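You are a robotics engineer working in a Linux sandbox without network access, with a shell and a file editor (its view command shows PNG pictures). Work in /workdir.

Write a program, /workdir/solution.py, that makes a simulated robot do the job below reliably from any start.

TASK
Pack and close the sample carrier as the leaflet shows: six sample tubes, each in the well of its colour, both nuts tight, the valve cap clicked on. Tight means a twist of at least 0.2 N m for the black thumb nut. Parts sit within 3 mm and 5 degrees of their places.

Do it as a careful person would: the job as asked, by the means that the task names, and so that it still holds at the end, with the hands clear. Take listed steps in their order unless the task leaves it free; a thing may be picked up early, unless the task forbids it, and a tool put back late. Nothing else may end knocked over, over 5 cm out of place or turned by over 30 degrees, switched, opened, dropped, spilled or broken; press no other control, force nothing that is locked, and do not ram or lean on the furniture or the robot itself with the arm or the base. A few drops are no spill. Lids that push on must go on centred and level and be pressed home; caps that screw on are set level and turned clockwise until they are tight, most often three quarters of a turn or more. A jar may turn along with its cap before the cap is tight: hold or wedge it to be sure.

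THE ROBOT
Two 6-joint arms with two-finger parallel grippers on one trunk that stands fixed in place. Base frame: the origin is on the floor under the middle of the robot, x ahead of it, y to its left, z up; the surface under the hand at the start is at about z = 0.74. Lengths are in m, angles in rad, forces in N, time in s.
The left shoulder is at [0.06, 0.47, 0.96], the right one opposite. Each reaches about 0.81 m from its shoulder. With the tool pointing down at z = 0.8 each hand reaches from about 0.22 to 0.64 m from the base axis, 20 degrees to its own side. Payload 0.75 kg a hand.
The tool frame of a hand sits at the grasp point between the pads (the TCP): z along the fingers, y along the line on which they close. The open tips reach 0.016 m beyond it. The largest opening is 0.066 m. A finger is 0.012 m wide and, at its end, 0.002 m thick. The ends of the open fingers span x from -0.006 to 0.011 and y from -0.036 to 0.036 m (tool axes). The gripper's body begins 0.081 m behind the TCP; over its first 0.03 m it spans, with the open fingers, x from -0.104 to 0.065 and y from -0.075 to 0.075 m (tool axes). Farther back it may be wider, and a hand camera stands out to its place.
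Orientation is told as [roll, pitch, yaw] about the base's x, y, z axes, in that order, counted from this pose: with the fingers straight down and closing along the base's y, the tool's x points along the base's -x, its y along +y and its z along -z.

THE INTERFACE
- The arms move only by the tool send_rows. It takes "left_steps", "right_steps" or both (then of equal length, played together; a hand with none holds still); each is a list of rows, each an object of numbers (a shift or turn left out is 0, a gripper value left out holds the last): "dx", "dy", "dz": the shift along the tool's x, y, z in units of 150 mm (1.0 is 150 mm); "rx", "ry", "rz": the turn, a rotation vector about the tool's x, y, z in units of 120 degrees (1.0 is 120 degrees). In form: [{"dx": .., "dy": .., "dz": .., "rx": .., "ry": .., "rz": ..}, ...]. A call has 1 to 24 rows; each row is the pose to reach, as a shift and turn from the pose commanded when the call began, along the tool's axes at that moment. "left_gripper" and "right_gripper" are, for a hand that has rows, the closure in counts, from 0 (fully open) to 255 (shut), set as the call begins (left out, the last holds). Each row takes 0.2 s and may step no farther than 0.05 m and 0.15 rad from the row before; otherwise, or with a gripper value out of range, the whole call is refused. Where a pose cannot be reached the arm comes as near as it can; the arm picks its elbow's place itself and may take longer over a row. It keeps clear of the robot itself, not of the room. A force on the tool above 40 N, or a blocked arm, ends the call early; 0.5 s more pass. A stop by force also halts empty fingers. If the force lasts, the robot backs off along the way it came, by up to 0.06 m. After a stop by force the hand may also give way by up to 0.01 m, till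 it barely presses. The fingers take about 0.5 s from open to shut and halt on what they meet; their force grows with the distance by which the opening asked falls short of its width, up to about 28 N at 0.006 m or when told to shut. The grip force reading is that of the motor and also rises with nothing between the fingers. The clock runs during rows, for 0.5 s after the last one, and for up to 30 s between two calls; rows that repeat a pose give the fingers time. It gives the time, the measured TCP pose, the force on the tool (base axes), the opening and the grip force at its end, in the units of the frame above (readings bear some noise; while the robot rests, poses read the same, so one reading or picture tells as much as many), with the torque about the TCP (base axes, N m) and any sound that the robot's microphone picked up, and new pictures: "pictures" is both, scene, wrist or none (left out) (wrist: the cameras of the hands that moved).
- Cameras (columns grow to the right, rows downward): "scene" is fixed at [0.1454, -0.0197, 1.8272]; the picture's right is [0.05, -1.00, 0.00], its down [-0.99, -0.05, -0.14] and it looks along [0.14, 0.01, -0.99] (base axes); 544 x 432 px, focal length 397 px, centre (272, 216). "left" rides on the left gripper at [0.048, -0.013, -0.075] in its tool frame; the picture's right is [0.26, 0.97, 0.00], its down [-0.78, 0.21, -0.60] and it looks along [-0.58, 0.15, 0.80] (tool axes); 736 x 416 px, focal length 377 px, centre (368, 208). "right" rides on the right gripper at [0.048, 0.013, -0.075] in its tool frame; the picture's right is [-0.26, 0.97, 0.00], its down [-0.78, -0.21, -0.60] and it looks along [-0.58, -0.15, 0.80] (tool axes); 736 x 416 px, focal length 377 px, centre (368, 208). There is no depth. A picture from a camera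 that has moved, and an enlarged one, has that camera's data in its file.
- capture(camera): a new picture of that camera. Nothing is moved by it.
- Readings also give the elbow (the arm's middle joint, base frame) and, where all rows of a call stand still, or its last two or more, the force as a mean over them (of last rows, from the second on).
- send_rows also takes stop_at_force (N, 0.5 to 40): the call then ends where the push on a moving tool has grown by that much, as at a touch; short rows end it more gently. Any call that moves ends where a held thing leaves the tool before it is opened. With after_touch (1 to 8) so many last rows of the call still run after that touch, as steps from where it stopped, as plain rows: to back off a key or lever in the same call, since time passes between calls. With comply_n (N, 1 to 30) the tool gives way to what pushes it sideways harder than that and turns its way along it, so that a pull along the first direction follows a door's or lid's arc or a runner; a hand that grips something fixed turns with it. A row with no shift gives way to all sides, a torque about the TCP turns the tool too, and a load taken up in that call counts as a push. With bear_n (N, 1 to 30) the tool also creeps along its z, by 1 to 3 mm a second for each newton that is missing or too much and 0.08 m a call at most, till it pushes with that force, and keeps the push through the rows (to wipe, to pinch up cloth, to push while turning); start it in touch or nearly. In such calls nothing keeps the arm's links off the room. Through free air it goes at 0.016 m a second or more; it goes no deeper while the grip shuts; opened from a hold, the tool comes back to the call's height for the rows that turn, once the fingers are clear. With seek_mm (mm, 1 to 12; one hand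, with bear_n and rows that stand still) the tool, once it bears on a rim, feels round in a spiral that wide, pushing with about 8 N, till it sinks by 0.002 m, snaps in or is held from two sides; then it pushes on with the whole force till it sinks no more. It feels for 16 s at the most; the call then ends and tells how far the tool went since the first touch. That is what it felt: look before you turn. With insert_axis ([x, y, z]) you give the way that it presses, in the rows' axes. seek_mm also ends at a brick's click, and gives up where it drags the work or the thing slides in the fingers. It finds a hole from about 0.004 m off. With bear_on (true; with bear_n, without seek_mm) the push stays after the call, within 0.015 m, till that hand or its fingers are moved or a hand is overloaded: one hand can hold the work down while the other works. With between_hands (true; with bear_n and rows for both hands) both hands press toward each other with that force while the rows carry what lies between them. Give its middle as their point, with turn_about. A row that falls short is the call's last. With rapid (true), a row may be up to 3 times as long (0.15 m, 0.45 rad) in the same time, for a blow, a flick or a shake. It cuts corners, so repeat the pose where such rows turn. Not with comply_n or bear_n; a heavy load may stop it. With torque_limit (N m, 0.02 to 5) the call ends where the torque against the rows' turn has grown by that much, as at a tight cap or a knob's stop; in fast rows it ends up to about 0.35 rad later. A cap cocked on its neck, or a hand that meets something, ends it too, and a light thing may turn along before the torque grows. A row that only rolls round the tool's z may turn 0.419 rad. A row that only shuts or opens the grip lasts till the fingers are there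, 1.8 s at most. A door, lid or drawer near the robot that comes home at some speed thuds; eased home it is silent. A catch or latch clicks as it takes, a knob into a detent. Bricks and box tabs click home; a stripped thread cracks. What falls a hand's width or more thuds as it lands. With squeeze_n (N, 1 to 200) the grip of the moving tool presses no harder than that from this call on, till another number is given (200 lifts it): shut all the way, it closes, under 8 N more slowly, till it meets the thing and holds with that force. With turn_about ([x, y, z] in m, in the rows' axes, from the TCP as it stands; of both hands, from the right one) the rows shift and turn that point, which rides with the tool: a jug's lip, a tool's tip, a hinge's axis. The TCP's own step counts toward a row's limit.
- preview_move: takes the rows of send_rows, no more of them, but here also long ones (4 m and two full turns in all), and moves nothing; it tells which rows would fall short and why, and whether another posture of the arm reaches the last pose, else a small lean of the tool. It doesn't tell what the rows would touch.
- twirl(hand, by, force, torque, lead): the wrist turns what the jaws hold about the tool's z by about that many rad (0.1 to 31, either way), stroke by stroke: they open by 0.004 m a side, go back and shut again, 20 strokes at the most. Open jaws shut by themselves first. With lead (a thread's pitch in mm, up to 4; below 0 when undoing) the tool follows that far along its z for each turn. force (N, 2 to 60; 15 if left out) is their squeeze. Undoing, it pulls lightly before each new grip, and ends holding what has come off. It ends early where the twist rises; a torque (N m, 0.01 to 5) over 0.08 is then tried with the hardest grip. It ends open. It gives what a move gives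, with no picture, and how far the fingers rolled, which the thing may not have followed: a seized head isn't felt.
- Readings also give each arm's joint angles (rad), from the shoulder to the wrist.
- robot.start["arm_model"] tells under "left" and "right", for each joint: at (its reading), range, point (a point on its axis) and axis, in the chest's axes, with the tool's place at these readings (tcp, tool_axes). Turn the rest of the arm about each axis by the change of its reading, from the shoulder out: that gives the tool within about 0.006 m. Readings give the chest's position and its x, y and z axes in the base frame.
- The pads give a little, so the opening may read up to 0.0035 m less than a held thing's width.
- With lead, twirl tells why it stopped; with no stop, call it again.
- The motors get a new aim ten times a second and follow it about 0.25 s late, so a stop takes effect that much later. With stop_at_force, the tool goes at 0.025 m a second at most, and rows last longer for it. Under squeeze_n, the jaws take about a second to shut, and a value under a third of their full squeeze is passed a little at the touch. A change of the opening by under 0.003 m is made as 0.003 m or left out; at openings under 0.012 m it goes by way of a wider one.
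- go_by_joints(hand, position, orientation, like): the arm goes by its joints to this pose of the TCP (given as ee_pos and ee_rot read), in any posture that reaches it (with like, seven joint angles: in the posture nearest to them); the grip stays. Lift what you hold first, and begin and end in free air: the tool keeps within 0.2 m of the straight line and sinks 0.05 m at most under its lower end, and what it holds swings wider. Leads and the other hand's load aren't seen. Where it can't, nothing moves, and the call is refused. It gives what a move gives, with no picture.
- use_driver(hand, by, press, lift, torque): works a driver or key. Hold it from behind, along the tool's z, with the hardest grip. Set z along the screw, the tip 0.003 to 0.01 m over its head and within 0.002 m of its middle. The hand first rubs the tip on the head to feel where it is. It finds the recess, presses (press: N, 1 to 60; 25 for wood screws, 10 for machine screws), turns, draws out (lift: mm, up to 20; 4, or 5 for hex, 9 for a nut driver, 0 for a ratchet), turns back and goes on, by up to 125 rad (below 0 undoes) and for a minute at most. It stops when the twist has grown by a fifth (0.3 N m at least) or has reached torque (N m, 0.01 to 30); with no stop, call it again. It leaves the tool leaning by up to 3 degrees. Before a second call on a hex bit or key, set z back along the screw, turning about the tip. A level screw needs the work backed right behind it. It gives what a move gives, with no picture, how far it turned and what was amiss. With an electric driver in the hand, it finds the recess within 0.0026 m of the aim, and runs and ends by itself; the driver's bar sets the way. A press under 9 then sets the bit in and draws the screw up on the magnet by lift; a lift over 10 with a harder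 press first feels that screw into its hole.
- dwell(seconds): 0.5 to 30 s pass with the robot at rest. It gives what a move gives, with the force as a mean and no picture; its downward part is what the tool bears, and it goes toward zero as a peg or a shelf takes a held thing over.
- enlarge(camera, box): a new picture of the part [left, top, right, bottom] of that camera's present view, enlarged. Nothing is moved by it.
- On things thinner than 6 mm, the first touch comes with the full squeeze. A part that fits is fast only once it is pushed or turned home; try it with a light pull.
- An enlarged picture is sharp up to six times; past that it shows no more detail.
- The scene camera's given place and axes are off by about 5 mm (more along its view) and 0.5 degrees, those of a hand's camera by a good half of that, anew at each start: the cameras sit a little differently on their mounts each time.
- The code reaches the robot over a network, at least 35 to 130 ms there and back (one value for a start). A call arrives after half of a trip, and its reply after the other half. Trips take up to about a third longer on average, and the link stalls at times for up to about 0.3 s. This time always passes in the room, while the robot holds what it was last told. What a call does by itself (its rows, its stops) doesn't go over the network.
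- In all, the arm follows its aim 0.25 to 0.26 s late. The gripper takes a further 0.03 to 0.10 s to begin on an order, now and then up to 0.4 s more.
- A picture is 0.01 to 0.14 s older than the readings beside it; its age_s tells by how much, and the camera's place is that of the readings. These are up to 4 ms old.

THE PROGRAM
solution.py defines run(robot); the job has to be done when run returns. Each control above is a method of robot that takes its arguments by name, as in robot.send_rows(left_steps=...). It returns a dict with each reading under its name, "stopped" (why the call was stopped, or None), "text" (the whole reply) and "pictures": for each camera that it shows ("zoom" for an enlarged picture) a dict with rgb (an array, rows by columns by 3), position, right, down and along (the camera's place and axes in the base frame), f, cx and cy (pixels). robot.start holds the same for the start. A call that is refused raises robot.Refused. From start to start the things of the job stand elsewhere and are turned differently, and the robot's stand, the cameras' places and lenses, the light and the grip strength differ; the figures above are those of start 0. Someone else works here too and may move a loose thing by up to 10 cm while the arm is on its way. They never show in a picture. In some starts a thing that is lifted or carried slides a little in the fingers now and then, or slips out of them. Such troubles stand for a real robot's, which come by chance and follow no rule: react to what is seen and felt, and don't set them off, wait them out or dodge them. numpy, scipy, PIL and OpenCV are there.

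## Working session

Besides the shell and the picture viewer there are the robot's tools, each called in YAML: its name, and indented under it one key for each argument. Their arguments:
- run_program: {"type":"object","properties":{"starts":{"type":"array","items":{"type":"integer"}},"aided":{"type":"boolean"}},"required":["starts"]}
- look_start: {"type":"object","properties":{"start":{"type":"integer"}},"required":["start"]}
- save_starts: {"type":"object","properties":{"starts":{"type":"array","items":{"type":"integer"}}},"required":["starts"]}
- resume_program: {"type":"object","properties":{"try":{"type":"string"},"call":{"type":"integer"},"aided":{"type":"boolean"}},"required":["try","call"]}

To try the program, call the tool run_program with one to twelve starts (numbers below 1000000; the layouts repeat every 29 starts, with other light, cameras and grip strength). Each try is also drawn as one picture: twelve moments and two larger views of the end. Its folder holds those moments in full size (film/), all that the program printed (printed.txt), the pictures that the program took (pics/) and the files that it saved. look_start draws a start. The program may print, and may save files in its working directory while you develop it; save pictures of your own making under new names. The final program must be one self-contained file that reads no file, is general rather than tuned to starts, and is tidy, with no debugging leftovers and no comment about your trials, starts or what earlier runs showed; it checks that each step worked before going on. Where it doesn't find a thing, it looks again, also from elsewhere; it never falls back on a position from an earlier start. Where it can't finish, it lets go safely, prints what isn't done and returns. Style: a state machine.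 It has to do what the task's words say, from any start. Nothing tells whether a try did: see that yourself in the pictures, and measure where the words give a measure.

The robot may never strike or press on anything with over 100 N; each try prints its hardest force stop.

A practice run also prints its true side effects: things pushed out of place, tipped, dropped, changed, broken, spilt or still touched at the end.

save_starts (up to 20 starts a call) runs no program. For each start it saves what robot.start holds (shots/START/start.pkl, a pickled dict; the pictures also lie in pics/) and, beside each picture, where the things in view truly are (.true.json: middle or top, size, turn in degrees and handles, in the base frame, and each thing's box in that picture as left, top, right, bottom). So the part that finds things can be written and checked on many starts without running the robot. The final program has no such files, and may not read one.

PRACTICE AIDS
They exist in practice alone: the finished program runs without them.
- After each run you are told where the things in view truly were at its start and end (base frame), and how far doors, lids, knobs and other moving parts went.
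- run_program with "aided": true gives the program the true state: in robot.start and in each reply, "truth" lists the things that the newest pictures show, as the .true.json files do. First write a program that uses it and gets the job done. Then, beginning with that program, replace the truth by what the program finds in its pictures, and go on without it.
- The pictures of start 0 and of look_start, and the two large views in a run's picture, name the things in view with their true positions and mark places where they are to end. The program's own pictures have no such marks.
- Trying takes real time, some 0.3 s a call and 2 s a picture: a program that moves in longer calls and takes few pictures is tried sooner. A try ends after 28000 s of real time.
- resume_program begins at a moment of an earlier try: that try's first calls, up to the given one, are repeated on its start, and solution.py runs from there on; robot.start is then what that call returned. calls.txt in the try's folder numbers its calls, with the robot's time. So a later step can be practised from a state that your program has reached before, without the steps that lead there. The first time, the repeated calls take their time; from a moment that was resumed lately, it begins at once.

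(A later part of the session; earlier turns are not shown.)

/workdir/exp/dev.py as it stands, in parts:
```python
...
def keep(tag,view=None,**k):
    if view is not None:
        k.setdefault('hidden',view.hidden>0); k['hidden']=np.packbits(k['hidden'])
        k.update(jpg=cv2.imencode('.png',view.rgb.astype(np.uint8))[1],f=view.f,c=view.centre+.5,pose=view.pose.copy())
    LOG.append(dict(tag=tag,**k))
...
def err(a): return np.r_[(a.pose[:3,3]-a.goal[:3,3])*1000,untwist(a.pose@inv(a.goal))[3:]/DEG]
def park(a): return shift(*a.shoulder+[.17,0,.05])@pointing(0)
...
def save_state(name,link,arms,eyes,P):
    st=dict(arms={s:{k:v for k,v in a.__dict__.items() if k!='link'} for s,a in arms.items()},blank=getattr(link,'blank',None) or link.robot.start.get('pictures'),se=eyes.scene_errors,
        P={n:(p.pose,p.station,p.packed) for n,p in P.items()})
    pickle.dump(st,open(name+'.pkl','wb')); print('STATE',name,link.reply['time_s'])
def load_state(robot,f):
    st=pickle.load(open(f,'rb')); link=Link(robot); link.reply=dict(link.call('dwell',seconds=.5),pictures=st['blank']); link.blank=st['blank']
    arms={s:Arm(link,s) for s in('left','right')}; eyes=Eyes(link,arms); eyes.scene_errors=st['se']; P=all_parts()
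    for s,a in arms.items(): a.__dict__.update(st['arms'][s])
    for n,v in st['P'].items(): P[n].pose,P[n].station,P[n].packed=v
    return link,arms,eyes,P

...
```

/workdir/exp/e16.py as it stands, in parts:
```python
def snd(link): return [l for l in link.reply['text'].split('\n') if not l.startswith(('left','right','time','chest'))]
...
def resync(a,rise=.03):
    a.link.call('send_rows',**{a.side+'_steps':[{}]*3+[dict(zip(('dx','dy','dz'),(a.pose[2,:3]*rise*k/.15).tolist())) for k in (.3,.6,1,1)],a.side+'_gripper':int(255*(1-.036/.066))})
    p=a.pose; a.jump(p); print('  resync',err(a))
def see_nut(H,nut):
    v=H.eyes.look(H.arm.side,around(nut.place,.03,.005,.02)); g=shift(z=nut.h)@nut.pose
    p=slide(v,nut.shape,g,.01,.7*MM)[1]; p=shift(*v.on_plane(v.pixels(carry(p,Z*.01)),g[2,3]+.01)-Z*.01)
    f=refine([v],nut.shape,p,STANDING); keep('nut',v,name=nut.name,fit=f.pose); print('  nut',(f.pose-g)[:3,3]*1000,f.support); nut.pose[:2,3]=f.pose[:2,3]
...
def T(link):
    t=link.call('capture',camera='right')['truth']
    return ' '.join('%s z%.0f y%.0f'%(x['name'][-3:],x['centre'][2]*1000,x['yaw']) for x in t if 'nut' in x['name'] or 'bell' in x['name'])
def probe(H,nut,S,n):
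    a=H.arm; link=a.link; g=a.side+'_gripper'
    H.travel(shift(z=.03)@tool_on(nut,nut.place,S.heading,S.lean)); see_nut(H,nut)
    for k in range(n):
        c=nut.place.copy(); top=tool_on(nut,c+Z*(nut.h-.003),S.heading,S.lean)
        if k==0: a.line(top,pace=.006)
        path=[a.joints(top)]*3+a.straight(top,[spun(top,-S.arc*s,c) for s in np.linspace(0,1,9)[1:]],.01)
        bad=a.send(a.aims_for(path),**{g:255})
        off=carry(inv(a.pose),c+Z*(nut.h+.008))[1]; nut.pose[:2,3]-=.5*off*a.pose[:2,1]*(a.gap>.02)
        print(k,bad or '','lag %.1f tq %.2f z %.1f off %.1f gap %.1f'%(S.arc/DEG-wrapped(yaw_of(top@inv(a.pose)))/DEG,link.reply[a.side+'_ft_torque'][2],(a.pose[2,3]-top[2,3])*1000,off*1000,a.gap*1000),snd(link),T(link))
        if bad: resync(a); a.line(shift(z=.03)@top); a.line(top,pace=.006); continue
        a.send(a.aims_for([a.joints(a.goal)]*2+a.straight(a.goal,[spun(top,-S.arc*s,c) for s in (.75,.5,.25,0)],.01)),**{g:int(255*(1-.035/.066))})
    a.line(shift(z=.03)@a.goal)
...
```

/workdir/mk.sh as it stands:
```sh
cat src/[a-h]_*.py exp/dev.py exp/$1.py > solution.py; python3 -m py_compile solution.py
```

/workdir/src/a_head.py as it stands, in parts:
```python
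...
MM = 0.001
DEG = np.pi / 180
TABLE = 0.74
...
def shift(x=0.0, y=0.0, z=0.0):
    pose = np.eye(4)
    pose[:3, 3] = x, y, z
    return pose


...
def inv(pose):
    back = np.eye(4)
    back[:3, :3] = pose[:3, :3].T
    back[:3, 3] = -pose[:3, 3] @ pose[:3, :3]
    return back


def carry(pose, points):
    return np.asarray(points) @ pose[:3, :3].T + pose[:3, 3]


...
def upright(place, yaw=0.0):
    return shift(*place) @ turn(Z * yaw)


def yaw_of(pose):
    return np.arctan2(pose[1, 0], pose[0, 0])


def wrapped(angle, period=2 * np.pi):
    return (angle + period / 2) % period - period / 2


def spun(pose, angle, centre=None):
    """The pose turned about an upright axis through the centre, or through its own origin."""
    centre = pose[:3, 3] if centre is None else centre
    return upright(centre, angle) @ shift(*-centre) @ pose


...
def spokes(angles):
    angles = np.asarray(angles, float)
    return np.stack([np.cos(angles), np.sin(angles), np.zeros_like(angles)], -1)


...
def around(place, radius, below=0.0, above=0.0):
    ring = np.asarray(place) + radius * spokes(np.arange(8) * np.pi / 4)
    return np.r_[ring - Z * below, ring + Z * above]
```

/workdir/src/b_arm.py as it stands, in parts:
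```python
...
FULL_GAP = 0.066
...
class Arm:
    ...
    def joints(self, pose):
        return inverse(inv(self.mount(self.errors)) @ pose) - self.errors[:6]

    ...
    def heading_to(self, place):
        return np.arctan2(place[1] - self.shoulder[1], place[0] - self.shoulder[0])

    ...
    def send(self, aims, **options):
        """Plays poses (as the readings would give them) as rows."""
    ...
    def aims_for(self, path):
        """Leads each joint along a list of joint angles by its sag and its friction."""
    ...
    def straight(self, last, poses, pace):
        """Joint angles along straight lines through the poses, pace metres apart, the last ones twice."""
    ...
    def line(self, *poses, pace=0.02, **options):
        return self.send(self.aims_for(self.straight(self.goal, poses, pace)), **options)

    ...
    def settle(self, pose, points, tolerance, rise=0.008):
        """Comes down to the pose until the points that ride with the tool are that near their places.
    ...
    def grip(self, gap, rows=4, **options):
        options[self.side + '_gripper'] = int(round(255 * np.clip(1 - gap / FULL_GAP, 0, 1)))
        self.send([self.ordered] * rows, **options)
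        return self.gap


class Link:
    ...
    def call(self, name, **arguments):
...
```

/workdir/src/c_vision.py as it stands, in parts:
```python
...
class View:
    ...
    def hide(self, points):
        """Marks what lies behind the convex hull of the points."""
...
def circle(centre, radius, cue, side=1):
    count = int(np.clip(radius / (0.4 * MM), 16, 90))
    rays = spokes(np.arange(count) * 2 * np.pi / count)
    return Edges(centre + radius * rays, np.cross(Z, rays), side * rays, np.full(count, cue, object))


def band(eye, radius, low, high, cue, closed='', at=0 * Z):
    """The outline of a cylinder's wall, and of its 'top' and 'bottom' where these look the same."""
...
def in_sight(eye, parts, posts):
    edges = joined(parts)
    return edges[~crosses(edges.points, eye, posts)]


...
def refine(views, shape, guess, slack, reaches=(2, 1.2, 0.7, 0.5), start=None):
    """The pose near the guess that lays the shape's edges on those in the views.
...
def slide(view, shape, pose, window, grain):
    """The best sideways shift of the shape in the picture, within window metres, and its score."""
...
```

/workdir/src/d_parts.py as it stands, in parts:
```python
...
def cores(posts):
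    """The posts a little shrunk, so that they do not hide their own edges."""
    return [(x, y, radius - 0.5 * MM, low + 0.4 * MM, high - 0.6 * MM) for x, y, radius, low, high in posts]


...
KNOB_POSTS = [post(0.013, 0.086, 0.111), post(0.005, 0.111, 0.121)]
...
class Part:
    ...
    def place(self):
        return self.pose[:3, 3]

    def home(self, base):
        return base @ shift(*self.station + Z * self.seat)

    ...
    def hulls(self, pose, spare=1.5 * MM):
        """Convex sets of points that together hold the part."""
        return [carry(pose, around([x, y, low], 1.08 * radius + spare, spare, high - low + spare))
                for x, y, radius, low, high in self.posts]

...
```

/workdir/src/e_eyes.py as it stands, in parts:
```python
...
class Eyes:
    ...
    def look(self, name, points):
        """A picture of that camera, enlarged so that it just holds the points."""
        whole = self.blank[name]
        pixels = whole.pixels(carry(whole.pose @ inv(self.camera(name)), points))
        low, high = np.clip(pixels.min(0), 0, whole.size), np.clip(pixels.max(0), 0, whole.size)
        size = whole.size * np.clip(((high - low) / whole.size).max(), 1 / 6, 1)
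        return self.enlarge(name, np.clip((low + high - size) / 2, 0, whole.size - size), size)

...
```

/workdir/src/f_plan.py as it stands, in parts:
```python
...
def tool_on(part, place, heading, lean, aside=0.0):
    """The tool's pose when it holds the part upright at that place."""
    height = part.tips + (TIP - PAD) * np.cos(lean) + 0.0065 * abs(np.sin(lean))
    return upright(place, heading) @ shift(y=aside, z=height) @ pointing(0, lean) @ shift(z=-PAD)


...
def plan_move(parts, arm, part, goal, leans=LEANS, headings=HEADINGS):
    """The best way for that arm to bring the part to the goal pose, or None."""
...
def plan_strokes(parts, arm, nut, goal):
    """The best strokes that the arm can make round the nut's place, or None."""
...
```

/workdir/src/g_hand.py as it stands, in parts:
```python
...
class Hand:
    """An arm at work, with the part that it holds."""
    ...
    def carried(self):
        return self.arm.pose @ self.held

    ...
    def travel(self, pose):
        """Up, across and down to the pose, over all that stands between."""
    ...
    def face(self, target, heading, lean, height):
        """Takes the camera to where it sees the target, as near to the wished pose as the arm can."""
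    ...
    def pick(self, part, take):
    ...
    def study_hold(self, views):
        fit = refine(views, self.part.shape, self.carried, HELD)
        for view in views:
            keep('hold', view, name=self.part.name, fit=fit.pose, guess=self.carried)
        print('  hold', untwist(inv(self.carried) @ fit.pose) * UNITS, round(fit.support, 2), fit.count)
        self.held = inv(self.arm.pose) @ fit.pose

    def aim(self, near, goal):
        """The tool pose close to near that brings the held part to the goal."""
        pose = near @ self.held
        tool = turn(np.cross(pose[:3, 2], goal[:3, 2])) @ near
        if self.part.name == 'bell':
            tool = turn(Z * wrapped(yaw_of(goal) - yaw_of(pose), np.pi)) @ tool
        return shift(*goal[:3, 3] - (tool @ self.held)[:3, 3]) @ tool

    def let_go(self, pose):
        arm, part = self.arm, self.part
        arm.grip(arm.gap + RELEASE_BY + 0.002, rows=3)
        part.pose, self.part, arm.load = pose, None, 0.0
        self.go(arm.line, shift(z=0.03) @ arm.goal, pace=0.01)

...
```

```bash
cd /workdir; python3 - <<'E'
s=open('exp/e16.py').read()
s=s[:s.index('def probe(')]
s+='''
def probe(H,nut,S,n,arc=20*DEG):
    a=H.arm; link=a.link; g=a.side+'_gripper'; h0=S.heading-10*DEG
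    H.travel(shift(z=.03)@tool_on(nut,nut.place,h0,S.lean)); see_nut(H,nut)
    for k in range(n):
        c=nut.place.copy(); top=tool_on(nut,c+Z*(nut.h-.003),h0,S.lean)
        if k==0: a.line(top,pace=.006)
        e0=carry(inv(a.pose),c+Z*.008)*1000
        path=[a.joints(top)]*3+a.straight(top,[spun(top,-arc*s,c) for s in np.linspace(0,1,5)[1:]],.01)
        bad=a.send(a.aims_for(path),**({g:255} if k or n<9 else {}))
        off=carry(inv(a.pose),c+Z*.008)
        print(k,bad or '','lag %.1f tq %.2f'%(arc/DEG-wrapped(yaw_of(top@inv(a.pose)))/DEG,link.reply[a.side+'_ft_torque'][2]),e0[:2].round(1),(off[:2]*1000).round(1),'gap %.1f'%(a.gap*1000),T(link)[14:])
        if bad: resync(a); a.line(shift(z=.03)@top); a.line(top,pace=.006); continue
        a.send(a.aims_for([a.joints(a.goal)]*2+a.straight(a.goal,[spun(top,-arc*s,c) for s in (.5,0)],.01)),**{g:int(255*(1-.035/.066))})
    a.line(shift(z=.03)@a.goal); see_nut(H,nut)
def job(robot):
    link,arms,eyes,P=load_state(robot,f'/workdir/runs/024_start7/tight.pkl'); HL,HR=(Hand(a,eyes,P) for a in arms.values()); L,R=HL.arm,HR.arm
    B=P['base'].pose; A,Bn=P['second nut'],P['first nut']; A.h=.000; Bn.h=-.000
    SA=plan_strokes(P,L,A,A.home(B)); SB=plan_strokes(P,L,Bn,Bn.home(B))
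    HR.arm.grip(FULL_GAP,rows=1); HR.face(B[:3,3]+[-.03,0,0],35*DEG,25*DEG,1.0); print(T(link))
    probe(HL,A,SA,16); probe(HL,Bn,SB,9); probe(HL,A,SA,5)
    for nut,S in ((A,SA),(Bn,SB)):
        top=tool_on(nut,nut.place-Z*.003,S.heading,2*DEG); HL.travel(shift(z=.03)@top); L.line(top,pace=.006)
        r=link.call('twirl',hand='left',by=.5,force=28,torque=.3,lead=1); print(r['stopped'],snd(link),T(link),err(L)); resync(L)
    HL.park(); print(T(link)); HR.park(); save_state('tight',link,arms,eyes,P)
'''
open('exp/e17.py','w').write(s)
E
sh mk.sh e17; tail -1 runs/024_start7/calls.txt
```

```text
813 1657.6 s send_rows
```

resume_program:
  try: "024_start7"
  call: 813
  aided: true

```text
start 7: the program ran to its end; ended at 1930 s after 137 calls; force stops 0; side effects: none; picture: runs/025_start7/film.png
truly, at the start (base frame, m): carrier base middle [0.455, 0.162, 0.759], turned -91.0 degrees; gasket ring middle [0.304, 0.37, 0.753], turned -72.0 degrees; desiccant cartridge middle [0.314, 0.046, 0.782], turned 43.0 degrees; keeper disc middle [0.329, -0.078, 0.75], turned 10.0 degrees; carrier bell middle [0.502, 0.466, 0.801], turned -72.0 degrees; red sample tube middle [0.267, 0.141, 0.771], turned 61.0 degrees; yellow sample tube middle [0.568, -0.262, 0.771], turned 41.0 degrees; green sample tube middle [0.581, -0.104, 0.771], turned 173.0 degrees; blue sample tube middle [0.553, 0.012, 0.771], turned 2.0 degrees; white sample tube middle [0.323, -0.168, 0.771], turned -4.0 degrees; orange sample tube middle [0.586, 0.146, 0.771], turned 177.0 degrees; black thumb nut middle [0.586, 0.209, 0.747], turned 39.0 degrees; black thumb nut middle [0.319, 0.182, 0.747], turned 170.0 degrees; valve cap middle [0.248, 0.205, 0.748],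 turned 6.0 degrees; purple sample tube middle [0.459, -0.181, 0.775], turned -61.0 degrees; sample holder middle [0.485, -0.115, 0.749], turned -90.0 degrees
truly, at the end (base frame, m): carrier base middle [0.447, 0.166, 0.759], turned -87.0 degrees; desiccant cartridge middle [0.446, 0.166, 0.799], turned 76.0 degrees; keeper disc middle [0.446, 0.166, 0.828], turned 45.0 degrees; carrier bell middle [0.447, 0.166, 0.822], turned -87.0 degrees; yellow sample tube middle [0.481, 0.168, 0.788], turned 45.0 degrees; green sample tube middle [0.462, 0.198, 0.788], turned -135.0 degrees; blue sample tube middle [0.428, 0.196, 0.788], turned 46.0 degrees; white sample tube middle [0.412, 0.165, 0.788], turned 110.0 degrees; black thumb nut middle [0.442, 0.261, 0.777], turned -60.0 degrees; gasket rest middle [0.302, 0.371, 0.745], turned -75.0 degrees; purple sample tube middle [0.459, -0.181, 0.775], turned -61.0 degrees
776 y-72
9  lag 0.7 tq 0.27 [0.5 0.9] [1.7 0.9] gap 25.1 nut z776 y-106 nut z776 y-72
10  lag 0.6 tq 0.24 [0.6 0.9] [1.7 1.3] gap 25.1 nut z776 y-106 nut z776 y-73
11  lag 0.4 tq 0.21 [0.3 0.6] [0.6 1.2] gap 25.1 nut z776 y-106 nut z776 y-73
12  lag 0.4 tq 0.13 [-0.   0.1] [-3.3  0.9] gap 24.3 nut z776 y-106 nut z776 y-73
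13  lag 0.3 tq 0.11 [0.3 0.7] [-3.   1.1] gap 24.7 nut z776 y-106 nut z776 y-72
14  lag 0.8 tq 0.26 [0.1 0.3] [-2.8  1.8] gap 24.7 nut z776 y-105 nut z776 y-73
15  lag 1.1 tq 0.29 [0.1 1. ] [-2.7  1.8] gap 24.7 nut z776 y-105 nut z776 y-73
  nut [-1.57  0.31  0.52] 0.87920016
  nut [-1.46  1.08 -0.45] 0.85718626
0  lag -0.2 tq 0.08 [-0.9 -1.5] [-0.2 -0.8] gap 35.0 nut z776 y-105 nut z776 y-72
1  lag 0.1 tq 0.11 [-0.1  0.1] [0.  0.1] gap 24.7 nut z776 y-105 nut z776 y-72
2  lag -0.2 tq 0.09 [0.  0.5] [1.3 0. ] gap 24.7 nut z776 y-105 nut z776 y-71
3  lag -0.0 tq 0.04 [0.6 0.5] [0.4 0.3] gap 24.7 nut z776 y-105 nut z776 y-70
4  lag -0.2 tq 0.11 [-0.1  0.5] [1.5 0.3] gap 24.7 nut z776 y-105 nut z776 y-70
5  lag -0.3 tq -0.12 [0.5 0.7] [-0.9  0.4] gap 24.7 nut z776 y-105 nut z776 y-69
6  lag 0.0 tq 0.16 [-0.3  0.6] [-5.1 -0.1] gap 23.9 nut z776 y-105 nut z777 y-68
7  lag -0.1 tq 0.19 [-0.7  0.7] [-5.2 -0.3] gap 23.9 nut z776 y-105 nut z777 y-67
8  lag -0.0 tq 0.07 [ 0.7 -0.3] [-0.4 -0.1] gap 24.7 nut z776 y-105 nut z777 y-66
  nut [-0.11 -0.28 -0.31] 0.86325604
  nut [-0.41 -0.39  0.54] 0.854751
0  lag 0.6 tq 0.14 [-1.2 -1.2] [-5.6 -0.6] gap 23.6 nut z776 y-105 nut z777 y-66
1  lag 0.5 tq 0.18 [ 0.  -0.7] [-0.2 -0.2] gap 24.7 nut z776 y-105 nut z777 y-66
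2  lag 0.6 tq 0.20 [0.2 0.3] [-1.2  0.3] gap 24.7 nut z776 y-105 nut z777 y-66
3  lag 0.3 tq 0.20 [0.4 0.4] [1.1 0.5] gap 24.7 nut z776 y-105 nut z777 y-66
4  lag 0.4 tq 0.19 [0.7 0.1] [0.3 0.5] gap 24.7 nut z776 y-105 nut z777 y-67
  nut [-0.5   0.17  0.39] 0.8714268
the twist at the wrist rose to the torque asked for ['fingers rolled: 0.122', 'strokes: 2', 'stopped: the twist at the wrist rose to the torque asked for'] ell z822 y-86 nut z776 y-105 nut z777 y-68 [ 1.86 -6.13  2.11  0.13  0.28 -9.49]
  resync [-0.51  0.22  0.34  0.08  0.15 -0.01]
the twist at the wrist rose to the torque asked for ['fingers rolled: 0.244', 'strokes: 2', 'stopped: the twist at the wrist rose to the torque asked for'] ell z822 y-87 nut z776 y-109 nut z777 y-60 [ -2.36  -0.53  -1.21  -0.98   1.78 -44.12]
  resync [ 0.51 -0.51 -0.46 -0.17 -0.17 -0.  ]
ell z822 y-87 nut z776 y-109 nut z777 y-60
STATE tight 1930.3
```

```bash
cd /workdir; cat runs/025_start7/printed.txt | cut -c1-260 | head -34
```

```text
ell z822 y-87 nut z776 y-106 nut z776 y-69
  nut [-0.43 -0.04  0.29] 0.8729063
0  lag -0.0 tq 0.03 [0.5 1.3] [-0.8 -0.3] gap 35.0 nut z776 y-106 nut z777 y-69
1  lag 0.2 tq 0.21 [1.2 0.2] [1.  0.6] gap 25.1 nut z776 y-106 nut z776 y-70
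2  lag 0.7 tq 0.22 [-0.3 -0.2] [-3.9  0.3] gap 23.9 nut z776 y-106 nut z777 y-68
3  lag 0.3 tq 0.22 [0.5 1.2] [1.2 1.3] gap 25.1 nut z776 y-106 nut z777 y-69
4  lag 0.4 tq 0.20 [ 0.2 -0.3] [1.  0.9] gap 25.1 nut z776 y-106 nut z776 y-70
5  lag 0.4 tq 0.22 [0.5 0.4] [0.8 0.7] gap 25.1 nut z776 y-106 nut z776 y-69
6  lag 0.5 tq 0.19 [0.4 0.7] [1.2 0.7] gap 25.1 nut z776 y-106 nut z776 y-70
7  lag 0.6 tq 0.26 [ 0.1 -0.7] [0.8 0.8] gap 25.1 nut z776 y-106 nut z776 y-73
8  lag 0.7 tq 0.23 [-0.   0.4] [-3.3  0.9] gap 24.3 nut z776 y-106 nut z776 y-72
9  lag 0.7 tq 0.27 [0.5 0.9] [1.7 0.9] gap 25.1 nut z776 y-106 nut z776 y-72
10  lag 0.6 tq 0.24 [0.6 0.9] [1.7 1.3] gap 25.1 nut z776 y-106 nut z776 y-73
11  lag 0.4 tq 0.21 [0.3 0.6] [0.6 1.2] gap 25.1 nut z776 y-106 nut z776 y-73
12  lag 0.4 tq 0.13 [-0.   0.1] [-3.3  0.9] gap 24.3 nut z776 y-106 nut z776 y-73
13  lag 0.3 tq 0.11 [0.3 0.7] [-3.   1.1] gap 24.7 nut z776 y-106 nut z776 y-72
14  lag 0.8 tq 0.26 [0.1 0.3] [-2.8  1.8] gap 24.7 nut z776 y-105 nut z776 y-73
15  lag 1.1 tq 0.29 [0.1 1. ] [-2.7  1.8] gap 24.7 nut z776 y-105 nut z776 y-73
  nut [-1.57  0.31  0.52] 0.87920016
  nut [-1.46  1.08 -0.45] 0.85718626
0  lag -0.2 tq 0.08 [-0.9 -1.5] [-0.2 -0.8] gap 35.0 nut z776 y-105 nut z776 y-72
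1  lag 0.1 tq 0.11 [-0.1  0.1] [0.  0.1] gap 24.7 nut z776 y-105 nut z776 y-72
2  lag -0.2 tq 0.09 [0.  0.5] [1.3 0. ] gap 24.7 nut z776 y-105 nut z776 y-71
3  lag -0.0 tq 0.04 [0.6 0.5] [0.4 0.3] gap 24.7 nut z776 y-105 nut z776 y-70
4  lag -0.2 tq 0.11 [-0.1  0.5] [1.5 0.3] gap 24.7 nut z776 y-105 nut z776 y-70
5  lag -0.3 tq -0.12 [0.5 0.7] [-0.9  0.4] gap 24.7 nut z776 y-105 nut z776 y-69
6  lag 0.0 tq 0.16 [-0.3  0.6] [-5.1 -0.1] gap 23.9 nut z776 y-105 nut z777 y-68
7  lag -0.1 tq 0.19 [-0.7  0.7] [-5.2 -0.3] gap 23.9 nut z776 y-105 nut z777 y-67
8  lag -0.0 tq 0.07 [ 0.7 -0.3] [-0.4 -0.1] gap 24.7 nut z776 y-105 nut z777 y-66
  nut [-0.11 -0.28 -0.31] 0.86325604
  nut [-0.41 -0.39  0.54] 0.854751
0  lag 0.6 tq 0.14 [-1.2 -1.2] [-5.6 -0.6] gap 23.6 nut z776 y-105 nut z777 y-66
1  lag 0.5 tq 0.18 [ 0.  -0.7] [-0.2 -0.2] gap 24.7 nut z776 y-105 nut z777 y-66
2  lag 0.6 tq 0.20 [0.2 0.3] [-1.2  0.3] gap 24.7 nut z776 y-105 nut z777 y-66
```

```bash
cd /workdir; python3 - <<'E'
s=open('exp/e16.py').read()
s=s[:s.index('def probe(')]
s+='''
def probe(H,nut,S,limits):
    a=H.arm; link=a.link; g=a.side+'_gripper'
    H.travel(shift(z=.03)@tool_on(nut,nut.place,S.heading,S.lean))
    for lim in limits:
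        see_nut(H,nut); c=nut.place.copy(); top=tool_on(nut,c+Z*(nut.h-.003),S.heading,S.lean); a.line(top,pace=.006)
        path=[a.joints(top)]*3+a.straight(top,[spun(top,-S.arc*s,c) for s in np.linspace(0,1,9)[1:]],.01); t0=link.reply['time_s']
        bad=a.send(a.aims_for(path),torque_limit=lim,**{g:255})
        print(lim,(bad or '')[:45],'turn %.1f tq %.2f'%(wrapped(yaw_of(top@inv(a.pose)))/DEG,link.reply[a.side+'_ft_torque'][2]),(carry(inv(a.pose),c+Z*.008)[:2]*1000).round(1),'gap %.1f t %.1f'%(a.gap*1000,link.reply['time_s']-t0),T(link)[14:])
        resync(a); a.line(shift(z=.03)@top)
def knob_shape(eye):
    return in_sight(eye,[band(eye,0.0128,0.0864,0.1095,'any'),circle(Z*.111,.0117,'any'),band(eye,0.0049,0.111,0.120,'any'),circle(Z*.121,.004,'any')],cores(KNOB_POSTS))
def job(robot):
    link,arms,eyes,P=load_state(robot,f'/workdir/runs/025_start7/tight.pkl'); HL,HR=(Hand(a,eyes,P) for a in arms.values()); L,R=HL.arm,HR.arm
    A,Bn=P['second nut'],P['first nut']; A.h=.000; Bn.h=-.000
    d=Bn.place-A.place; B=P['base'].pose=upright([*((A.place+Bn.place)/2)[:2],TABLE],np.arctan2(d[1],d[0]))
    for p in P.values():
        if p.packed and 'nut' not in p.name: p.pose=p.home(B)
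    SA=plan_strokes(P,L,A,A.home(B)); SB=plan_strokes(P,L,Bn,Bn.home(B))
    HR.arm.grip(FULL_GAP,rows=1); HR.face(B[:3,3]+[-.03,0,0],35*DEG,25*DEG,1.0); print(T(link))
    probe(HL,A,SA,[.2,.25,.3,.4,.5]); probe(HL,Bn,SB,[.2,.25,.3,.4,.5])
    cap=P['valve cap']; g=cap.home(B); p=plan_move(P,L,cap,g); HL.pick(cap,p.take); put=HL.aim(p.put,g); HL.travel(shift(z=.035)@put)
    def W(t): keep('w '+t,eyes.look('right',around(g[:3,3],.02,.02,.03)))
    v=eyes.look('left',around(g[:3,3],.03,.02,.05)); HL.study_hold([v])
    for h in cap.hulls(HL.carried): v.hide(h)
    bell=P['bell']; q=slide(v,knob_shape,bell.pose,.006,.0005)[1]; f=refine([v],knob_shape,bell.pose,[4*MM,4*MM,.3*MM,.001,.001,.001],start=q); print('knob',(f.pose-bell.pose)[:3,3]*1000,f.support,f.count)
    keep('stem',v,name='bell',fit=f.pose); g=shift(*carry(f.pose,Z*.111)); put=HL.aim(p.put,g)
    L.settle(shift(z=.0125)@put,[HL.held[:3,3]],.5*MM); W('above')
    for z,ld in ((.008,0),(.004,0),(0,0),(0,-.5),(0,-1),(0,-1.5),(0,-2),(0,-2.5),(0,-3)):
        L.load=ld; st=L.line(shift(z=z)@put,pace=.002); print(z,ld,st,(HL.carried[:3,3]-g[:3,3])*1000,link.reply['left_wrist_force'],snd(link))
        if st: break
    W('down'); L.load=0; L.line(put); L.load=.5; L.line(put); print('pull',(HL.carried[:3,3]-g[:3,3])*1000); L.load=0; L.line(put); HL.let_go(g); W('free'); cap.packed=True; print(T(link))
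    save_state('capped',link,arms,eyes,P)
    top=tool_on(A,A.place-Z*.003,SA.heading-30*DEG,SA.lean); L.grip(.036,rows=1); HL.travel(shift(z=.03)@top); L.line(top,pace=.006); L.grip(0)
    d=spokes(L.heading_to(A.place)+np.pi+60*DEG)*.03
    for k in (1,2,3):
        st=L.line(shift(*d*k)@top,pace=.005); print('tow',st,err(L),link.reply['left_wrist_force'],L.gap,T(link))
    L.grip(.04); L.line(shift(z=.04)@L.goal); HL.park(); HR.park()
'''
open('exp/e18.py','w').write(s)
E
sh mk.sh e18; tail -1 runs/025_start7/calls.txt
```

```text
950 1930.3 s send_rows
```

resume_program:
  try: "025_start7"
  call: 950
  aided: true

```text
start 7: the program ran to its end; ended at 2143 s after 135 calls; force stops 0; side effects: none; picture: runs/026_start7/film.png
truly, at the start (base frame, m): carrier base middle [0.455, 0.162, 0.759], turned -91.0 degrees; gasket ring middle [0.304, 0.37, 0.753], turned -72.0 degrees; desiccant cartridge middle [0.314, 0.046, 0.782], turned 43.0 degrees; keeper disc middle [0.329, -0.078, 0.75], turned 10.0 degrees; carrier bell middle [0.502, 0.466, 0.801], turned -72.0 degrees; red sample tube middle [0.267, 0.141, 0.771], turned 61.0 degrees; yellow sample tube middle [0.568, -0.262, 0.771], turned 41.0 degrees; green sample tube middle [0.581, -0.104, 0.771], turned 173.0 degrees; blue sample tube middle [0.553, 0.012, 0.771], turned 2.0 degrees; white sample tube middle [0.323, -0.168, 0.771], turned -4.0 degrees; orange sample tube middle [0.586, 0.146, 0.771], turned 177.0 degrees; black thumb nut middle [0.586, 0.209, 0.747], turned 39.0 degrees; black thumb nut middle [0.319, 0.182, 0.747], turned 170.0 degrees; valve cap middle [0.248, 0.205, 0.748], turned 6.0 degrees; purple sample tube middle [0.459, -0.181, 0.775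], turned -61.0 degrees; sample holder middle [0.485, -0.115, 0.749], turned -90.0 degrees
truly, at the end (base frame, m): carrier base middle [0.412, 0.147, 0.759], turned -67.0 degrees; gasket ring middle [0.412, 0.148, 0.758], turned -51.0 degrees; desiccant cartridge middle [0.412, 0.147, 0.799], turned 96.0 degrees; keeper disc middle [0.413, 0.147, 0.829], turned 65.0 degrees; carrier bell middle [0.413, 0.147, 0.822], turned -67.0 degrees; yellow sample tube middle [0.445, 0.161, 0.788], turned 64.0 degrees; green sample tube middle [0.417, 0.182, 0.788], turned -115.0 degrees; blue sample tube middle [0.385, 0.168, 0.788], turned 66.0 degrees; white sample tube middle [0.381, 0.134, 0.788], turned 130.0 degrees; black thumb nut middle [0.375, 0.234, 0.777], turned -46.0 degrees; valve cap middle [0.413, 0.146, 0.879], turned 18.0 degrees; gasket rest middle [0.302, 0.371, 0.745], turned -75.0 degrees; purple sample tube middle [0.459, -0.181, 0.775], turned -61.0 degrees
 -0.01]
  nut [-2.56 -0.61 -0.19] 0.82670534
0.2 stopped in row 6 (left hand): the torque grew turn 6.6 tq -0.21 [-0.1 -0.4] gap 23.9 t 1.9 nut z776 y-109 nut z777 y-69
  resync [ 0.28 -0.64 -0.98 -0.19 -0.16 -0.03]
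  nut [-0.35 -0.14 -0.26] 0.8312287
0.25 stopped in row 6 (left hand): the torque grew turn 7.7 tq -0.18 [ 1.4 -0.1] gap 23.9 t 2.0 nut z776 y-109 nut z777 y-69
  resync [ 0.89 -0.72 -0.56 -0.26 -0.25 -0.  ]
  nut [-0.19 -0.12 -0.28] 0.85804904
0.3 stopped in row 7 (left hand): the torque grew turn 8.8 tq -0.19 [-0.8  0.1] gap 23.9 t 2.0 nut z776 y-109 nut z777 y-69
  resync [ 1.1  -1.02  0.53 -0.33 -0.31 -0.01]
  nut [ 0.13  0.16 -0.4 ] 0.8543225
0.4  turn 51.1 tq -0.14 [-9.8 -1.8] gap 21.3 t 4.4 nut z776 y-109 nut z777 y-69
  resync [ 0.8  -0.91  0.21 -0.28 -0.24 -0.03]
  nut [-2.02  0.17 -0.12] 0.81421244
0.5  turn 51.3 tq -0.14 [-9.  -0.6] gap 21.7 t 4.4 nut z776 y-109 nut z777 y-70
  resync [ 0.84 -0.86 -0.04 -0.29 -0.25 -0.03]
  locate valve cap [ 0.33 -1.    0.23 -0.03  0.   -0.  ] 1.0 43
  locate valve cap [ 0.08  0.21  0.33 -0.02 -0.01 -0.  ] 1.0 43
  at grasp [ 1.16  0.84 -1.01 -0.02  0.09 -0.07]
  gap 16.0 [ 0.82  0.93 -1.15 -0.11  0.13 -0.08]
  lifted [ 0.43  1.17  0.49 -0.08  0.18  0.  ]
  hold [ 0.32 -0.25 -0.23 -0.06 -0.44  0.  ] 1.0 15
knob [-4.01 -0.63  0.01] 0.258948 130
   settle [ 0.14 -0.62 -0.96] [ 0.02  4.4  -4.15 -1.95  1.99  5.79]
   settle [-1.56  0.26  0.96] [-3.63 -9.45 12.72  4.8  -8.18 -8.21]
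   settle [-0.55 -0.77  0.71] [-1.97 -1.85  0.66  0.06 -0.51 -5.21]
   settle [ 0.16 -0.24  0.  ] [-0.18  0.22 -0.39 -0.02 -0.79 -1.21]
0.008 0 None [ 0.33 -0.87  8.59] [1.8, -1.1, 2.8] []
0.004 0 None [ 0.29 -0.85  3.98] [0.7, -0.4, 2.2] []
0 0 None [ 0.29 -1.09  0.52] [1.5, -1.5, 3.8] []
0 -0.5 None [ 0.22 -0.94  0.34] [-2.7, 1.7, 5.5] []
0 -1 None [ 0.1  -1.01  0.32] [-1.9, 2.9, 6.2] []
0 -1.5 None [ 0.66 -1.01 -0.68] [7.1, -4.5, 9.3] ['heard: snap']
0 -2 None [ 0.7  -0.86 -0.77] [2.6, -1.5, 13.9] []
0 -2.5 None [ 0.67 -0.84 -1.49] [5.7, -3.6, 17.0] []
0 -3 None [ 0.12 -0.78 -3.87] [2.8, -3.0, 21.1] []
pull [-0.21 -0.9  -3.59]
ell z822 y-88 nut z776 y-108 nut z777 y-67
STATE capped 2112.6
tow None [12.34 15.44  0.26  0.25 -0.63  2.37] [11.0, 2.8, -5.8] 0.0251 ell z822 y-84 nut z776 y-105 nut z777 y-63
tow None [14.61 20.58  0.3   0.7  -0.58  2.52] [9.5, 8.2, -0.2] 0.0243 ell z822 y-76 nut z776 y-97 nut z777 y-56
tow None [15.54 20.    0.4   0.67 -0.62  2.85] [8.7, 8.6, -0.3] 0.0239 ell z822 y-68 nut z776 y-89 nut z777 y-47
```

```bash
cd /workdir; grep -v "^  nut\|resync\|settle" runs/026_start7/printed.txt | cut -c1-260 | head -20; cd exp;  python3 show.py 026_start7 "tag[0]=='w' or tag=='stem'" 2 4
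```

```text
ell z822 y-87 nut z776 y-109 nut z777 y-60
0.2 stopped in row 6 (left hand): the torque grew turn 7.1 tq -0.13 [-0.9  0.8] gap 23.9 t 2.2 nut z776 y-109 nut z777 y-60
0.25 stopped in row 6 (left hand): the torque grew turn 7.4 tq -0.06 [-0.7  0.6] gap 23.9 t 2.5 nut z776 y-109 nut z777 y-60
0.3 stopped in row 17 (left hand): the torque gre turn 45.7 tq -0.43 [-8.1 -0.1] gap 22.4 t 7.0 nut z776 y-109 nut z777 y-65
0.4  turn 58.9 tq 0.08 [-9.4  0.6] gap 20.5 t 7.2 nut z776 y-109 nut z777 y-66
0.5  turn 59.1 tq 0.31 [-0.2  0.3] gap 24.7 t 5.6 nut z776 y-108 nut z777 y-69
0.2 stopped in row 6 (left hand): the torque grew turn 6.6 tq -0.21 [-0.1 -0.4] gap 23.9 t 1.9 nut z776 y-109 nut z777 y-69
0.25 stopped in row 6 (left hand): the torque grew turn 7.7 tq -0.18 [ 1.4 -0.1] gap 23.9 t 2.0 nut z776 y-109 nut z777 y-69
0.3 stopped in row 7 (left hand): the torque grew turn 8.8 tq -0.19 [-0.8  0.1] gap 23.9 t 2.0 nut z776 y-109 nut z777 y-69
0.4  turn 51.1 tq -0.14 [-9.8 -1.8] gap 21.3 t 4.4 nut z776 y-109 nut z777 y-69
0.5  turn 51.3 tq -0.14 [-9.  -0.6] gap 21.7 t 4.4 nut z776 y-109 nut z777 y-70
  locate valve cap [ 0.33 -1.    0.23 -0.03  0.   -0.  ] 1.0 43
  locate valve cap [ 0.08  0.21  0.33 -0.02 -0.01 -0.  ] 1.0 43
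  at grasp [ 1.16  0.84 -1.01 -0.02  0.09 -0.07]
  gap 16.0 [ 0.82  0.93 -1.15 -0.11  0.13 -0.08]
  lifted [ 0.43  1.17  0.49 -0.08  0.18  0.  ]
  hold [ 0.32 -0.25 -0.23 -0.06 -0.44  0.  ] 1.0 15
knob [-4.01 -0.63  0.01] 0.258948 130
0.008 0 None [ 0.33 -0.87  8.59] [1.8, -1.1, 2.8] []
0.004 0 None [ 0.29 -0.85  3.98] [0.7, -0.4, 2.2] []
4
```

View /workdir/v/a.png

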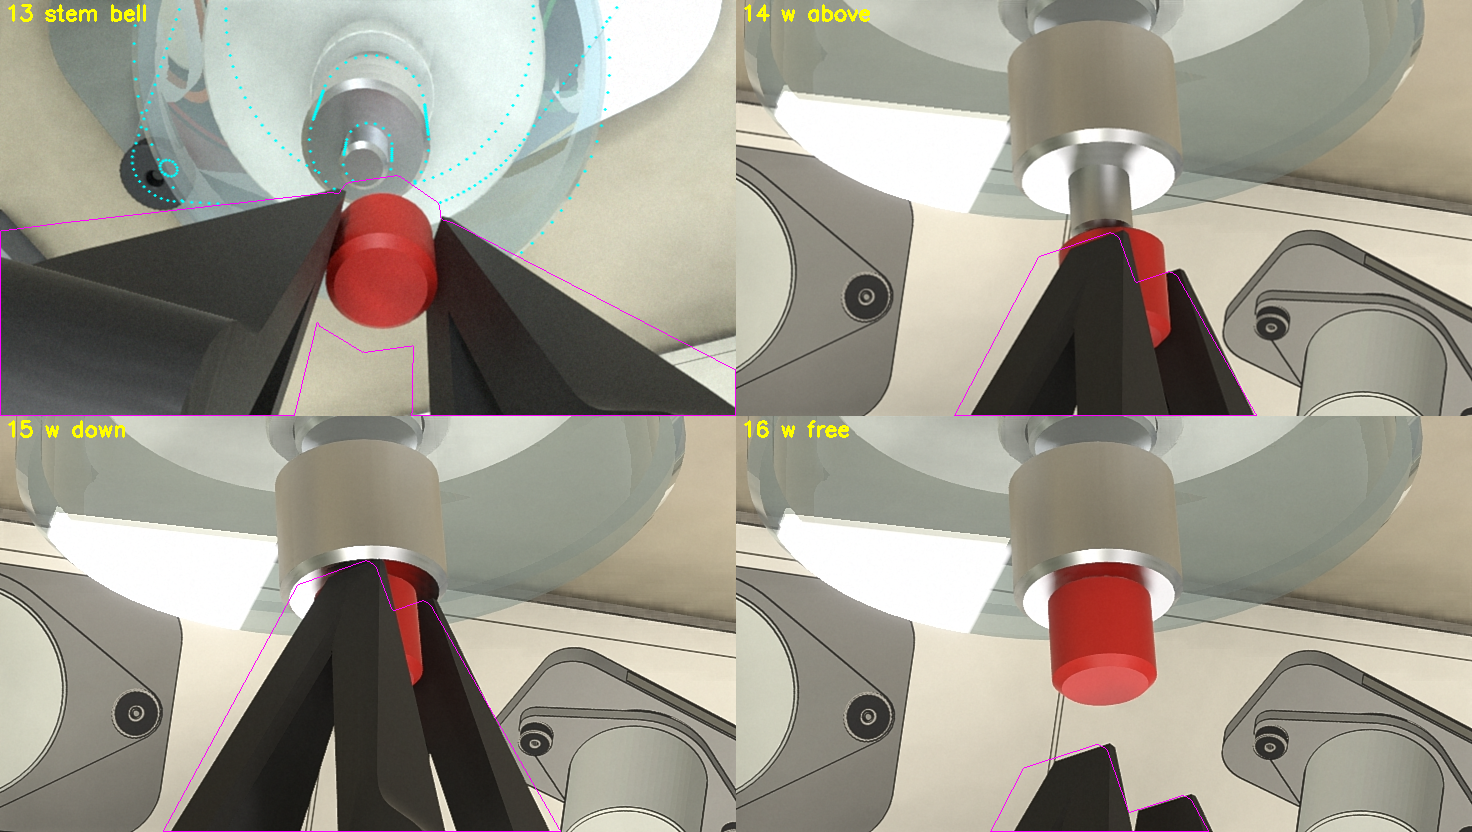

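```bash
cd /workdir; python3 - <<'E'
s=open('exp/e18.py').read()
s=s[:s.index('def job(')]
s+='''
def job(robot):
    link,arms,eyes,P=load_state(robot,f'/workdir/runs/026_start7/capped.pkl'); HL,HR=(Hand(a,eyes,P) for a in arms.values()); L,R=HL.arm,HR.arm
    A=P['second nut']; SA=plan_strokes(P,L,A,A.home(P['base'].pose))
    top=tool_on(A,A.place-Z*.003,SA.heading-30*DEG,SA.lean); L.grip(.036,rows=1); HL.travel(shift(z=.03)@top); L.line(top,pace=.006); L.grip(0)
    d=spokes(L.heading_to(A.place)+np.pi+60*DEG)*.03
    for k in (1,2,3,4,5):
        st=L.line(shift(*d*k)@top,pace=.005); print('tow',st,err(L),link.reply['left_wrist_force'],L.gap,T(link))
    L.line(L.pose); L.grip(.04); L.line(shift(z=.04)@L.goal); HL.park(); HR.park()
'''
open('exp/e19.py','w').write(s)
E
sh mk.sh e19; grep " 2112.6 s" runs/026_start7/calls.txt
```

```text
1066 2112.6 s send_rows
```

resume_program:
  try: "026_start7"
  call: 1066
  aided: true

```text
start 7: the program ran to its end; ended at 2151 s after 23 calls; force stops 0; side effects: none; picture: runs/027_start7/film.png
truly, at the start (base frame, m): carrier base middle [0.455, 0.162, 0.759], turned -91.0 degrees; gasket ring middle [0.304, 0.37, 0.753], turned -72.0 degrees; desiccant cartridge middle [0.314, 0.046, 0.782], turned 43.0 degrees; keeper disc middle [0.329, -0.078, 0.75], turned 10.0 degrees; carrier bell middle [0.502, 0.466, 0.801], turned -72.0 degrees; red sample tube middle [0.267, 0.141, 0.771], turned 61.0 degrees; yellow sample tube middle [0.568, -0.262, 0.771], turned 41.0 degrees; green sample tube middle [0.581, -0.104, 0.771], turned 173.0 degrees; blue sample tube middle [0.553, 0.012, 0.771], turned 2.0 degrees; white sample tube middle [0.323, -0.168, 0.771], turned -4.0 degrees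; orange sample tube middle [0.586, 0.146, 0.771], turned 177.0 degrees; black thumb nut middle [0.586, 0.209, 0.747], turned 39.0 degrees; black thumb nut middle [0.319, 0.182, 0.747], turned 170.0 degrees; valve cap middle [0.248, 0.205, 0.748], turned 6.0 degrees; purple sample tube middle [0.459, -0.181, 0.775], turned -61.0 degrees; sample holder middle [0.485, -0.115, 0.749], turned -90.0 degrees
truly, at the end (base frame, m): carrier base middle [0.386, 0.125, 0.759], turned -50.0 degrees; gasket ring middle [0.386, 0.126, 0.758], turned -34.0 degrees; desiccant cartridge middle [0.386, 0.125, 0.799], turned 113.0 degrees; keeper disc middle [0.386, 0.126, 0.829], turned 82.0 degrees; carrier bell middle [0.387, 0.125, 0.822], turned -50.0 degrees; yellow sample tube middle [0.413, 0.148, 0.788], turned 81.0 degrees; green sample tube middle [0.38, 0.16, 0.788], turned -98.0 degrees; blue sample tube middle [0.353, 0.138, 0.788], turned 83.0 degrees; black thumb nut middle [0.325, 0.198, 0.777], turned -31.0 degrees; gasket rest middle [0.302, 0.371, 0.745], turned -75.0 degrees; purple sample tube middle [0.459, -0.181, 0.775], turned -61.0 degrees
tow None [12.68 15.56  0.36  0.11 -0.89  2.5 ] [11.3, 1.8, -6.0] 0.0251 ell z822 y-84 nut z776 y-105 nut z777 y-63
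tow None [14.94 20.66  0.83  0.48 -0.77  2.68] [9.2, 7.7, -0.2] 0.0243 ell z822 y-76 nut z776 y-97 nut z777 y-56
tow None [15.68 20.08  0.61  0.48 -0.64  2.96] [8.2, 6.3, -2.4] 0.0239 ell z822 y-68 nut z776 y-89 nut z777 y-47
tow None [14.99 16.41  0.49  0.42 -0.61  3.08] [8.7, 6.1, 0.9] 0.0247 ell z822 y-59 nut z776 y-80 nut z777 y-40
tow None [12.65 11.07  0.69  0.23 -0.56  2.99] [8.0, 3.7, -3.6] 0.0251 ell z821 y-50 nut z775 y-71 nut z776 y-31
```

```bash
cd /workdir/exp; python3 show.py 016_start7 "tag=='survey'" 4 24
```

```text
24
```

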